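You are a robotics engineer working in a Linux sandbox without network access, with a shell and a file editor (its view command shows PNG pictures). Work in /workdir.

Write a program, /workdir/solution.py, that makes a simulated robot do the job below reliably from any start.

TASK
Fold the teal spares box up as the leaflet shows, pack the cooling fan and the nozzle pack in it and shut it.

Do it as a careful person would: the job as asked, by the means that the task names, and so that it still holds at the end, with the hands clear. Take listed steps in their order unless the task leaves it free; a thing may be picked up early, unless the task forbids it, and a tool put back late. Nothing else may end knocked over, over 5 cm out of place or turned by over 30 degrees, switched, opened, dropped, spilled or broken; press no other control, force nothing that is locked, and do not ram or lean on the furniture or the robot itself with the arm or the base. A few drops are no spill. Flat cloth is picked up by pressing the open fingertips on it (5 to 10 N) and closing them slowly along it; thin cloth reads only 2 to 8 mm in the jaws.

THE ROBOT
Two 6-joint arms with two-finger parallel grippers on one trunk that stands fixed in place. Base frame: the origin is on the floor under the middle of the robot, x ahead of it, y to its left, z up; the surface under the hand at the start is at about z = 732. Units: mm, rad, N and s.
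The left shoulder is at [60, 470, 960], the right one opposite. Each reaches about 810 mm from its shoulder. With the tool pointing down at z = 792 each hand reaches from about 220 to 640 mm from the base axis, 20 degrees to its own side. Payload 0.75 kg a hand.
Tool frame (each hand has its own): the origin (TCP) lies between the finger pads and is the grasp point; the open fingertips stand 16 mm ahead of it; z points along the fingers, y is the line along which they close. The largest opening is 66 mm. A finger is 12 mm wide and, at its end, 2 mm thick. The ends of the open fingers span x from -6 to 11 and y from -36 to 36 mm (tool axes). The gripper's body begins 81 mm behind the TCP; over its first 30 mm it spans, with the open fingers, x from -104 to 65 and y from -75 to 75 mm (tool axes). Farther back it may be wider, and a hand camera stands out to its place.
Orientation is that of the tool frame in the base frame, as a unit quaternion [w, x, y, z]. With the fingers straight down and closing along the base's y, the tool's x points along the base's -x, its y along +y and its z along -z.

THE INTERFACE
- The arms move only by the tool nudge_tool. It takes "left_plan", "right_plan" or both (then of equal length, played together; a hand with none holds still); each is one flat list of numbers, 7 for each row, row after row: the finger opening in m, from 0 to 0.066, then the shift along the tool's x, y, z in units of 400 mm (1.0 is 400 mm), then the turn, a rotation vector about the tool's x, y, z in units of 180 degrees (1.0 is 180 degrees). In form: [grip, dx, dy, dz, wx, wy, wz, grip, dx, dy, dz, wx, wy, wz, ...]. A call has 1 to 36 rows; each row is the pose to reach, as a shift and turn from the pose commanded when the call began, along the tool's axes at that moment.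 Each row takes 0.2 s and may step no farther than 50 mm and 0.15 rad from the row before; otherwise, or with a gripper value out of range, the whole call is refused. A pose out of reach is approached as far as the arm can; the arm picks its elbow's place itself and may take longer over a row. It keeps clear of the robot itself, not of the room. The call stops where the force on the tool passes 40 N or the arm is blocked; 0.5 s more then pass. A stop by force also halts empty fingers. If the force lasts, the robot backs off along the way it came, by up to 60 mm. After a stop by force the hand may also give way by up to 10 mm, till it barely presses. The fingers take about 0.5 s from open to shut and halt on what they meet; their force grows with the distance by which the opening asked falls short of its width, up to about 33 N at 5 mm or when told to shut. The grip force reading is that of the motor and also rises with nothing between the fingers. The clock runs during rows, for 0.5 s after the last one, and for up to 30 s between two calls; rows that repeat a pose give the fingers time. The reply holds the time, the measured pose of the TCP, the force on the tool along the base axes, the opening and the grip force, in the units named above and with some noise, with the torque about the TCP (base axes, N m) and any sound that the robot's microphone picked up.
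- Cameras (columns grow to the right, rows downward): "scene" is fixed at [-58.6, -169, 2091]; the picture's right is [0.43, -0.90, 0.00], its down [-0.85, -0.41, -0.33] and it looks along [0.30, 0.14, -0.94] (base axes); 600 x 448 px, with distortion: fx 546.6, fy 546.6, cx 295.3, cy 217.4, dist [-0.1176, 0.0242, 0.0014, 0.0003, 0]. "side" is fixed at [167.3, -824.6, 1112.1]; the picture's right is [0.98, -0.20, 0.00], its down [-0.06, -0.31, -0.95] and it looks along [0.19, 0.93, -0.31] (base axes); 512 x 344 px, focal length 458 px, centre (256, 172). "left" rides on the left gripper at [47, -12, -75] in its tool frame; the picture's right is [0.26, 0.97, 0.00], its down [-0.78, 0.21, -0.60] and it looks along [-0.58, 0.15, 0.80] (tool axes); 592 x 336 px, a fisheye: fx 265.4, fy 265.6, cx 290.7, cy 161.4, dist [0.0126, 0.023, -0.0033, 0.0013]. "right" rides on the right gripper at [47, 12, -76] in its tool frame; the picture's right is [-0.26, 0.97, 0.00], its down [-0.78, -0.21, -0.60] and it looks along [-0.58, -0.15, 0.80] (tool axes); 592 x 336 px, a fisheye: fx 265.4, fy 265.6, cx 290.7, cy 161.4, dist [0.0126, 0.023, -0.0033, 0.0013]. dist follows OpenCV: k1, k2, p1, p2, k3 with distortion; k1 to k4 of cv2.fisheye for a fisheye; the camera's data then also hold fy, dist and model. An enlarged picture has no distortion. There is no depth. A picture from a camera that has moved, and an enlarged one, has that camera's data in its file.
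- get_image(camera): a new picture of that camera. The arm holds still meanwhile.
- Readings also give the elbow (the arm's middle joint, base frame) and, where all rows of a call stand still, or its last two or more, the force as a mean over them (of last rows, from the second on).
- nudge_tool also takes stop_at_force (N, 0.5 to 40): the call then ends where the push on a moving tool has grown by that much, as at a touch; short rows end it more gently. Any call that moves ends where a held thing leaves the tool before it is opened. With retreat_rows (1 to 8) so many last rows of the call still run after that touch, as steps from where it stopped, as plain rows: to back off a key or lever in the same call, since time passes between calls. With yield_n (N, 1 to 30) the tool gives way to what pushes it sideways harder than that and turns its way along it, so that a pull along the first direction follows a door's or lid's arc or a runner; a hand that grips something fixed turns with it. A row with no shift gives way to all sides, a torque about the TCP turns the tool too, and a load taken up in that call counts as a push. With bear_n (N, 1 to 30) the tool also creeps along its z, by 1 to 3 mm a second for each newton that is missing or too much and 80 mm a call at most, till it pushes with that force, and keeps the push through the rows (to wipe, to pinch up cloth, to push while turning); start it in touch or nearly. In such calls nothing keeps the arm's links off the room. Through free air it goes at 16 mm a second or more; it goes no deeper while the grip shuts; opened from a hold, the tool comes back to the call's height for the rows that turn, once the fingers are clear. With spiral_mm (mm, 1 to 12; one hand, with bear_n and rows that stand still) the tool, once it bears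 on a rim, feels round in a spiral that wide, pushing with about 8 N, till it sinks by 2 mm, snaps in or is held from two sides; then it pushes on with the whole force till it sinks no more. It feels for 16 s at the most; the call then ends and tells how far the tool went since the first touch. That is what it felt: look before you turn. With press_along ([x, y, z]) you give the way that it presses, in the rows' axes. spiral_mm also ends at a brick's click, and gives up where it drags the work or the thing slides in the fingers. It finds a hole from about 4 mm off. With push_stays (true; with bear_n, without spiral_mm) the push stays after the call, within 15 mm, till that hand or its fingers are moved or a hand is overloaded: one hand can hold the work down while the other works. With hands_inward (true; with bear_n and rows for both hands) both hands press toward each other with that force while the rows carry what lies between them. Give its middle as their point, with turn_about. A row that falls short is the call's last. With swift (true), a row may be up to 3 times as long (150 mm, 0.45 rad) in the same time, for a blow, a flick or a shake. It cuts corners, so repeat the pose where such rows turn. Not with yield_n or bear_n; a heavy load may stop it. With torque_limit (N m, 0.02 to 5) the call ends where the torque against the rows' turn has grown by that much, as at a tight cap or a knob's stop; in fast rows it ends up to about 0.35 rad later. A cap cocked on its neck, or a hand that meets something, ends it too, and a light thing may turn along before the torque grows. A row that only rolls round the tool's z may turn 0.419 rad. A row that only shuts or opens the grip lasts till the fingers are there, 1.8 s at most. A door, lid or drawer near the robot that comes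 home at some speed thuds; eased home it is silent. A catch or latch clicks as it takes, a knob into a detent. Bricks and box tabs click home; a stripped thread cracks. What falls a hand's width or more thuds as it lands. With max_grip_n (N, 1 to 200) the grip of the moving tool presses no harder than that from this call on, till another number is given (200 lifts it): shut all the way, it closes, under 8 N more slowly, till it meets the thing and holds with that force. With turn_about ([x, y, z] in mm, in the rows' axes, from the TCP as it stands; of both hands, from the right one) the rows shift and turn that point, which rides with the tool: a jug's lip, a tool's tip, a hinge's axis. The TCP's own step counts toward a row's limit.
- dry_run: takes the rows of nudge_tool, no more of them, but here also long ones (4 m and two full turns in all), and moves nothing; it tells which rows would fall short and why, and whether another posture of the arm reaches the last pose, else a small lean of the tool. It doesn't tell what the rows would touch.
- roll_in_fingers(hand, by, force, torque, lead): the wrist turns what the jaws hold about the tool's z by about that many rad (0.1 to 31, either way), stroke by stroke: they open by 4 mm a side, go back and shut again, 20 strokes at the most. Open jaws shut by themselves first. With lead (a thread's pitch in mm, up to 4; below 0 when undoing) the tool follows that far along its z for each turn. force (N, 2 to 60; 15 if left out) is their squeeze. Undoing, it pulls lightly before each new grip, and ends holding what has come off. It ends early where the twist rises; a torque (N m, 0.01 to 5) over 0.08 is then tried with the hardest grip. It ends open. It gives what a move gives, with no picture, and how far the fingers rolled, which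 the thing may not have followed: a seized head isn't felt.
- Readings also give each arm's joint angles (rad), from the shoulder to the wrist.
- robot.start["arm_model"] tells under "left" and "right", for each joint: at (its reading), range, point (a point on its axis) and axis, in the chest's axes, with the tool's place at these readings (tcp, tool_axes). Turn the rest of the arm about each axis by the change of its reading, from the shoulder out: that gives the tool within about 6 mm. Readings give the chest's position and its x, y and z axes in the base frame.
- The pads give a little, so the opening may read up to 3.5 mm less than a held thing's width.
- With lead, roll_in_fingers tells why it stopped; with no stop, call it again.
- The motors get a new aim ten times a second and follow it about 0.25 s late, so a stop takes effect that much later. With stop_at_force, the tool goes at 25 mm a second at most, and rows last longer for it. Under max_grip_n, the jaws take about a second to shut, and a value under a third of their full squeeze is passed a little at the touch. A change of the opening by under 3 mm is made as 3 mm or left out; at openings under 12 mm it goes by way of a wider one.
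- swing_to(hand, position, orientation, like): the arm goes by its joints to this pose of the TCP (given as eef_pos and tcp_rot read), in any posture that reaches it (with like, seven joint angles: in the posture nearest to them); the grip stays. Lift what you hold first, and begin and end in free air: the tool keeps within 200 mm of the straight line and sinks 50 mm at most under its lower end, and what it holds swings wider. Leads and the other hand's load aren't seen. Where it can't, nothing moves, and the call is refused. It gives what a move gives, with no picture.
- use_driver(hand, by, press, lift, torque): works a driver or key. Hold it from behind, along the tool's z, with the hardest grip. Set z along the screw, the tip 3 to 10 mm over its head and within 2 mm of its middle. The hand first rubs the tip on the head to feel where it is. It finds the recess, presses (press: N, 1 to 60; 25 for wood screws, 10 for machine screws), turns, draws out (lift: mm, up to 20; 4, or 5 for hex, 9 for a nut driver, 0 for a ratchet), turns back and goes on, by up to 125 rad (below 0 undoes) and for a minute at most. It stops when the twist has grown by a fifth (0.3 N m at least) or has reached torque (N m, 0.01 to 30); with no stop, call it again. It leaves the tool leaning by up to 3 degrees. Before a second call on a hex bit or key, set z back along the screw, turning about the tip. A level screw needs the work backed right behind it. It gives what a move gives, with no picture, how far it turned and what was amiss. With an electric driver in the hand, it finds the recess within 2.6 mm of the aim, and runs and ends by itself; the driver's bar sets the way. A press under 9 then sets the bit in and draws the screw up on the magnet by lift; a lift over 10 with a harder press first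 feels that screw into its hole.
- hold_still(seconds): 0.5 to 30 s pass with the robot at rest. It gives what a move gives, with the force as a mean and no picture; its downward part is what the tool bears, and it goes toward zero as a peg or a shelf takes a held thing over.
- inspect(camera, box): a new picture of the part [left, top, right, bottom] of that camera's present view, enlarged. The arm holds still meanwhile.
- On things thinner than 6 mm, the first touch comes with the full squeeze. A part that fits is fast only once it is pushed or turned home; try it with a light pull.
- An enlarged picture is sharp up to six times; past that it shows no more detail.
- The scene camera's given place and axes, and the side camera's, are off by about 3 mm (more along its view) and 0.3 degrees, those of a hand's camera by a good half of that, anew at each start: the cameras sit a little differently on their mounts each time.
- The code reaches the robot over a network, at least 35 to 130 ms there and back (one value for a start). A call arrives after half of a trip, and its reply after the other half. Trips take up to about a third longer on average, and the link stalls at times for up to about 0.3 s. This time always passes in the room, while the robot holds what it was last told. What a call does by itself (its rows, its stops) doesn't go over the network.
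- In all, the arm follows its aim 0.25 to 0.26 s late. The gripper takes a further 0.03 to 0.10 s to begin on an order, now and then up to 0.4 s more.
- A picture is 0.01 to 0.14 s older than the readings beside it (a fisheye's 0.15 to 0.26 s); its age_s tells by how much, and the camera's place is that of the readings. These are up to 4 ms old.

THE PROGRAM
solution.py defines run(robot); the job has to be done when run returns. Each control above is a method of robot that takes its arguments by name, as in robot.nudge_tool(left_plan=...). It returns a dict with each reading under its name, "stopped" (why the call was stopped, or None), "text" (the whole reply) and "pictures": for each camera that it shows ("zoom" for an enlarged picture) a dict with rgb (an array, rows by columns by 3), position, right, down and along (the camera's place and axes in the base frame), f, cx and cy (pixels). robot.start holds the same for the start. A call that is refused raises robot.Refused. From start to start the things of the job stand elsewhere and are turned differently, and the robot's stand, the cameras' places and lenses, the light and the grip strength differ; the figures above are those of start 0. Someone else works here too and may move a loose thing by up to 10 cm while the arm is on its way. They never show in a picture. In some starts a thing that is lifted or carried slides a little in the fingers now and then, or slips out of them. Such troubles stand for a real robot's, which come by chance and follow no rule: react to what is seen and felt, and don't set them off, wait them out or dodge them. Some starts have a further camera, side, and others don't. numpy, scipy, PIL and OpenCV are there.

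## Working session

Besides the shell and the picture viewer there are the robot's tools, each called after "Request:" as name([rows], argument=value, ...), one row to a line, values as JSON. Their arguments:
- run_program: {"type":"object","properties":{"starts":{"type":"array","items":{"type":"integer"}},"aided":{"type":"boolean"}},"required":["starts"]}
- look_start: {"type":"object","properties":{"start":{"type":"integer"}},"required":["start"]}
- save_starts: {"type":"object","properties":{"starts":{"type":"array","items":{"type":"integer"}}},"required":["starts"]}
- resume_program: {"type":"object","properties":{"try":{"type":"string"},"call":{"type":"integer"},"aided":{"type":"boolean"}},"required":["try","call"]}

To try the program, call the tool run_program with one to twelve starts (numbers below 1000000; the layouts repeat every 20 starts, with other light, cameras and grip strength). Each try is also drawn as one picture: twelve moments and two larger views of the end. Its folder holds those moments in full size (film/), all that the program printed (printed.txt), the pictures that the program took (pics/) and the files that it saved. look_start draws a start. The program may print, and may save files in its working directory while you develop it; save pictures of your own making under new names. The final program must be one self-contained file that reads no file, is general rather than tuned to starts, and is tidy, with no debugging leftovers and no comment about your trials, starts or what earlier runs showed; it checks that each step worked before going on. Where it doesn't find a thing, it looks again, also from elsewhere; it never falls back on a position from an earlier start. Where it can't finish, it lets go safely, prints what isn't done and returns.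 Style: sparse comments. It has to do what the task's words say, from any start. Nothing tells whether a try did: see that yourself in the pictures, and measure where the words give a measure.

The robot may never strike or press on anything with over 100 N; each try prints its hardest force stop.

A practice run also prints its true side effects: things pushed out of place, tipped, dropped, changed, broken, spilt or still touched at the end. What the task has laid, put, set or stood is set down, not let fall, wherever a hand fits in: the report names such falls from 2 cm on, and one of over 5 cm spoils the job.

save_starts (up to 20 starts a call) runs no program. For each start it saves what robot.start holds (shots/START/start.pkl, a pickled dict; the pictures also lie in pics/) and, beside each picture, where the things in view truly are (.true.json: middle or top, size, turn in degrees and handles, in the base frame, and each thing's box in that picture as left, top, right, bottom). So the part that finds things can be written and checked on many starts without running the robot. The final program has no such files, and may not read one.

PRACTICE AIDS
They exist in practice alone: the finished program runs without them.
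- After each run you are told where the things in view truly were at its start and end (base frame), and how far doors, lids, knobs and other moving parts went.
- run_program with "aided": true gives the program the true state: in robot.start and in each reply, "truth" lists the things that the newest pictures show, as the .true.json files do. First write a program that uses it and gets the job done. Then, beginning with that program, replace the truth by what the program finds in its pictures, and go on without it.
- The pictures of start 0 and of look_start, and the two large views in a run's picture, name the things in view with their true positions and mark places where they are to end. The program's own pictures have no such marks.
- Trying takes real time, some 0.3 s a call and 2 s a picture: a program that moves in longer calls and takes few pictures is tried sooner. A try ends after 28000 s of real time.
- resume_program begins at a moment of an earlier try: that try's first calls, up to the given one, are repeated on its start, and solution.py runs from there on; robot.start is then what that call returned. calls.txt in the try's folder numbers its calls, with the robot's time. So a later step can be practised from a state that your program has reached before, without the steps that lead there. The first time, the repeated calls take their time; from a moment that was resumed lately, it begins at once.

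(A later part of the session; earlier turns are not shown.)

View /workdir/v/misses.png

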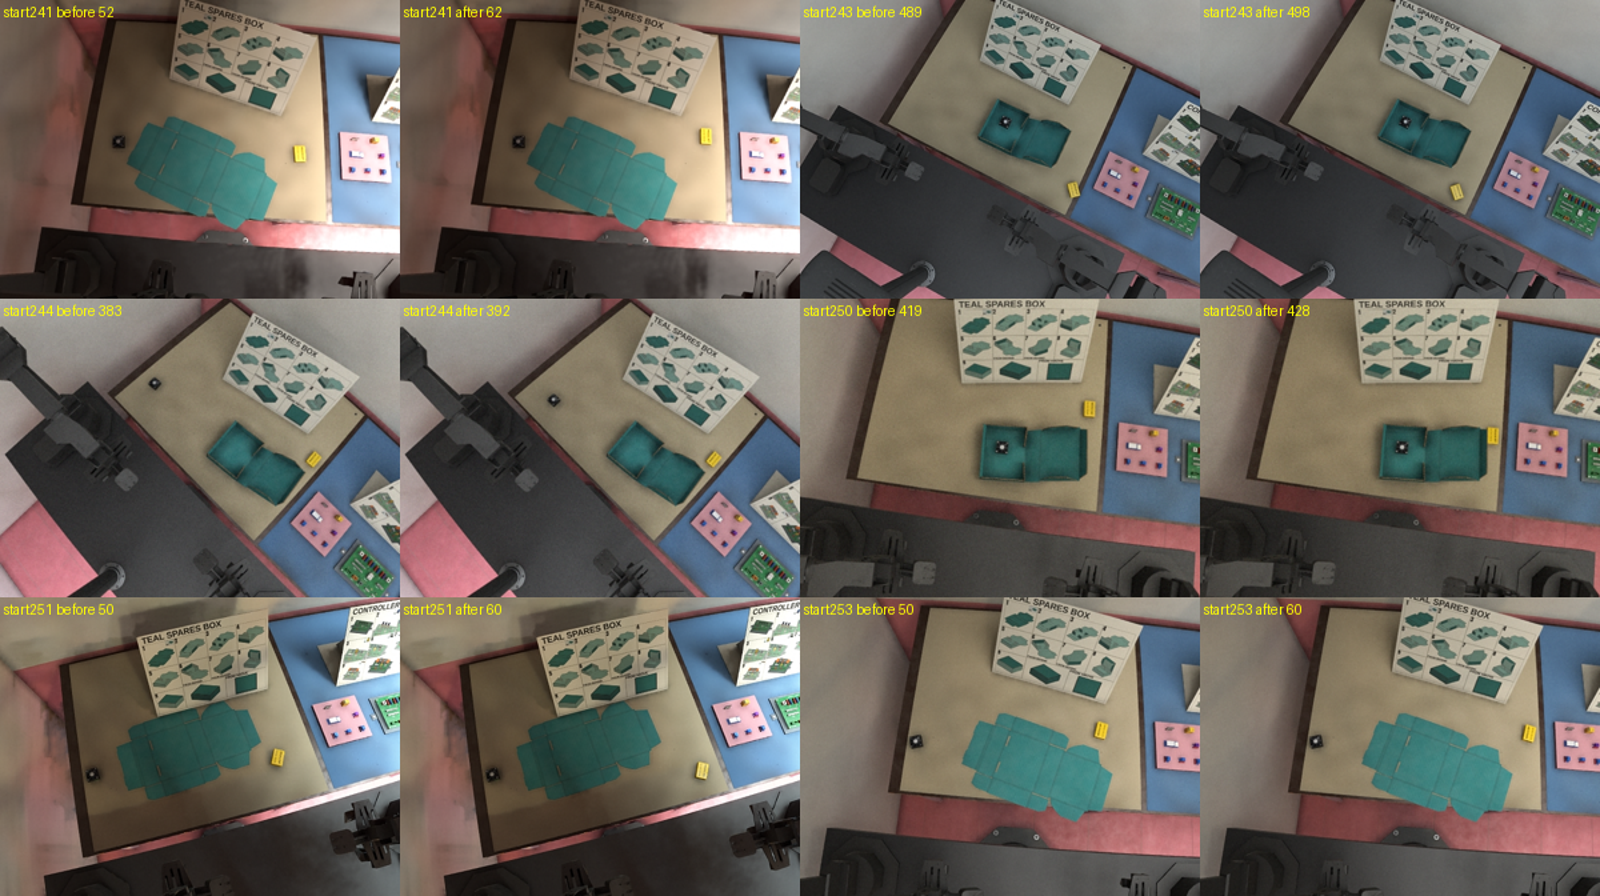

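```bash
cd /workdir; cmp solution.py runs/091_start259/solution.py && cmp solution.py runs/090_start240/solution.py && echo same_as_tested; grep -n -E "^(import|from) " solution.py; echo "--"; grep -n -i -E "open\(|pickle|truth|imwrite|\.save|/workdir|start [0-9]|trial|debug|TODO" solution.py; echo "--"; grep -n "print(" solution.py; grep -c "#" solution.py; cat runs/09[01]_start*/printed.txt | sort | uniq -c; for d in runs/09[01]_start*; do grep -q "Could not" $d/printed.txt && echo -n "$(basename $d) "; done
```

```text
same_as_tested
6:import re
7:from contextlib import suppress
8:from functools import partial
9:from itertools import product
10:from operator import itemgetter
12:import cv2
13:import numpy as np
14:from scipy.optimize import least_squares
15:from scipy.spatial import cKDTree
16:from scipy.spatial.transform import Rotation
--
--
1550:            print(f'Could not {name}: {", ".join(troubles + wrong)}.')
1572:            print('The box is folded, packed and shut.')
1574:            print(f'Stopped: {trouble}. Not done: {", ".join(name for name, _, _ in left)}.')
10
      1 Could not fold the far wing: the far wing is at 56 degrees.
      1 Could not fold the far wing: the far wing is at 57 degrees.
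      1 Could not lock the inner wall: the front wall is at 52 degrees.
      2 Could not lock the inner wall: the front wall is at 53 degrees.
      3 Could not make room for the blank beside the nozzle pack: the nozzle pack is not in the grip.
      1 Could not pack the cooling fan: the cooling fan is not in the grip.
      1 Could not pack the nozzle pack: the lid hangs over the nozzle pack.
      2 Could not pack the nozzle pack: the nozzle pack is not in the grip.
      1 Could not shut the lid: the back wall is at 52 degrees, the lid is at 50 degrees.
     20 The box is folded, packed and shut.
090_start241 090_start242 090_start243 090_start244 091_start250 091_start251 091_start252 091_start253 091_start258 
```

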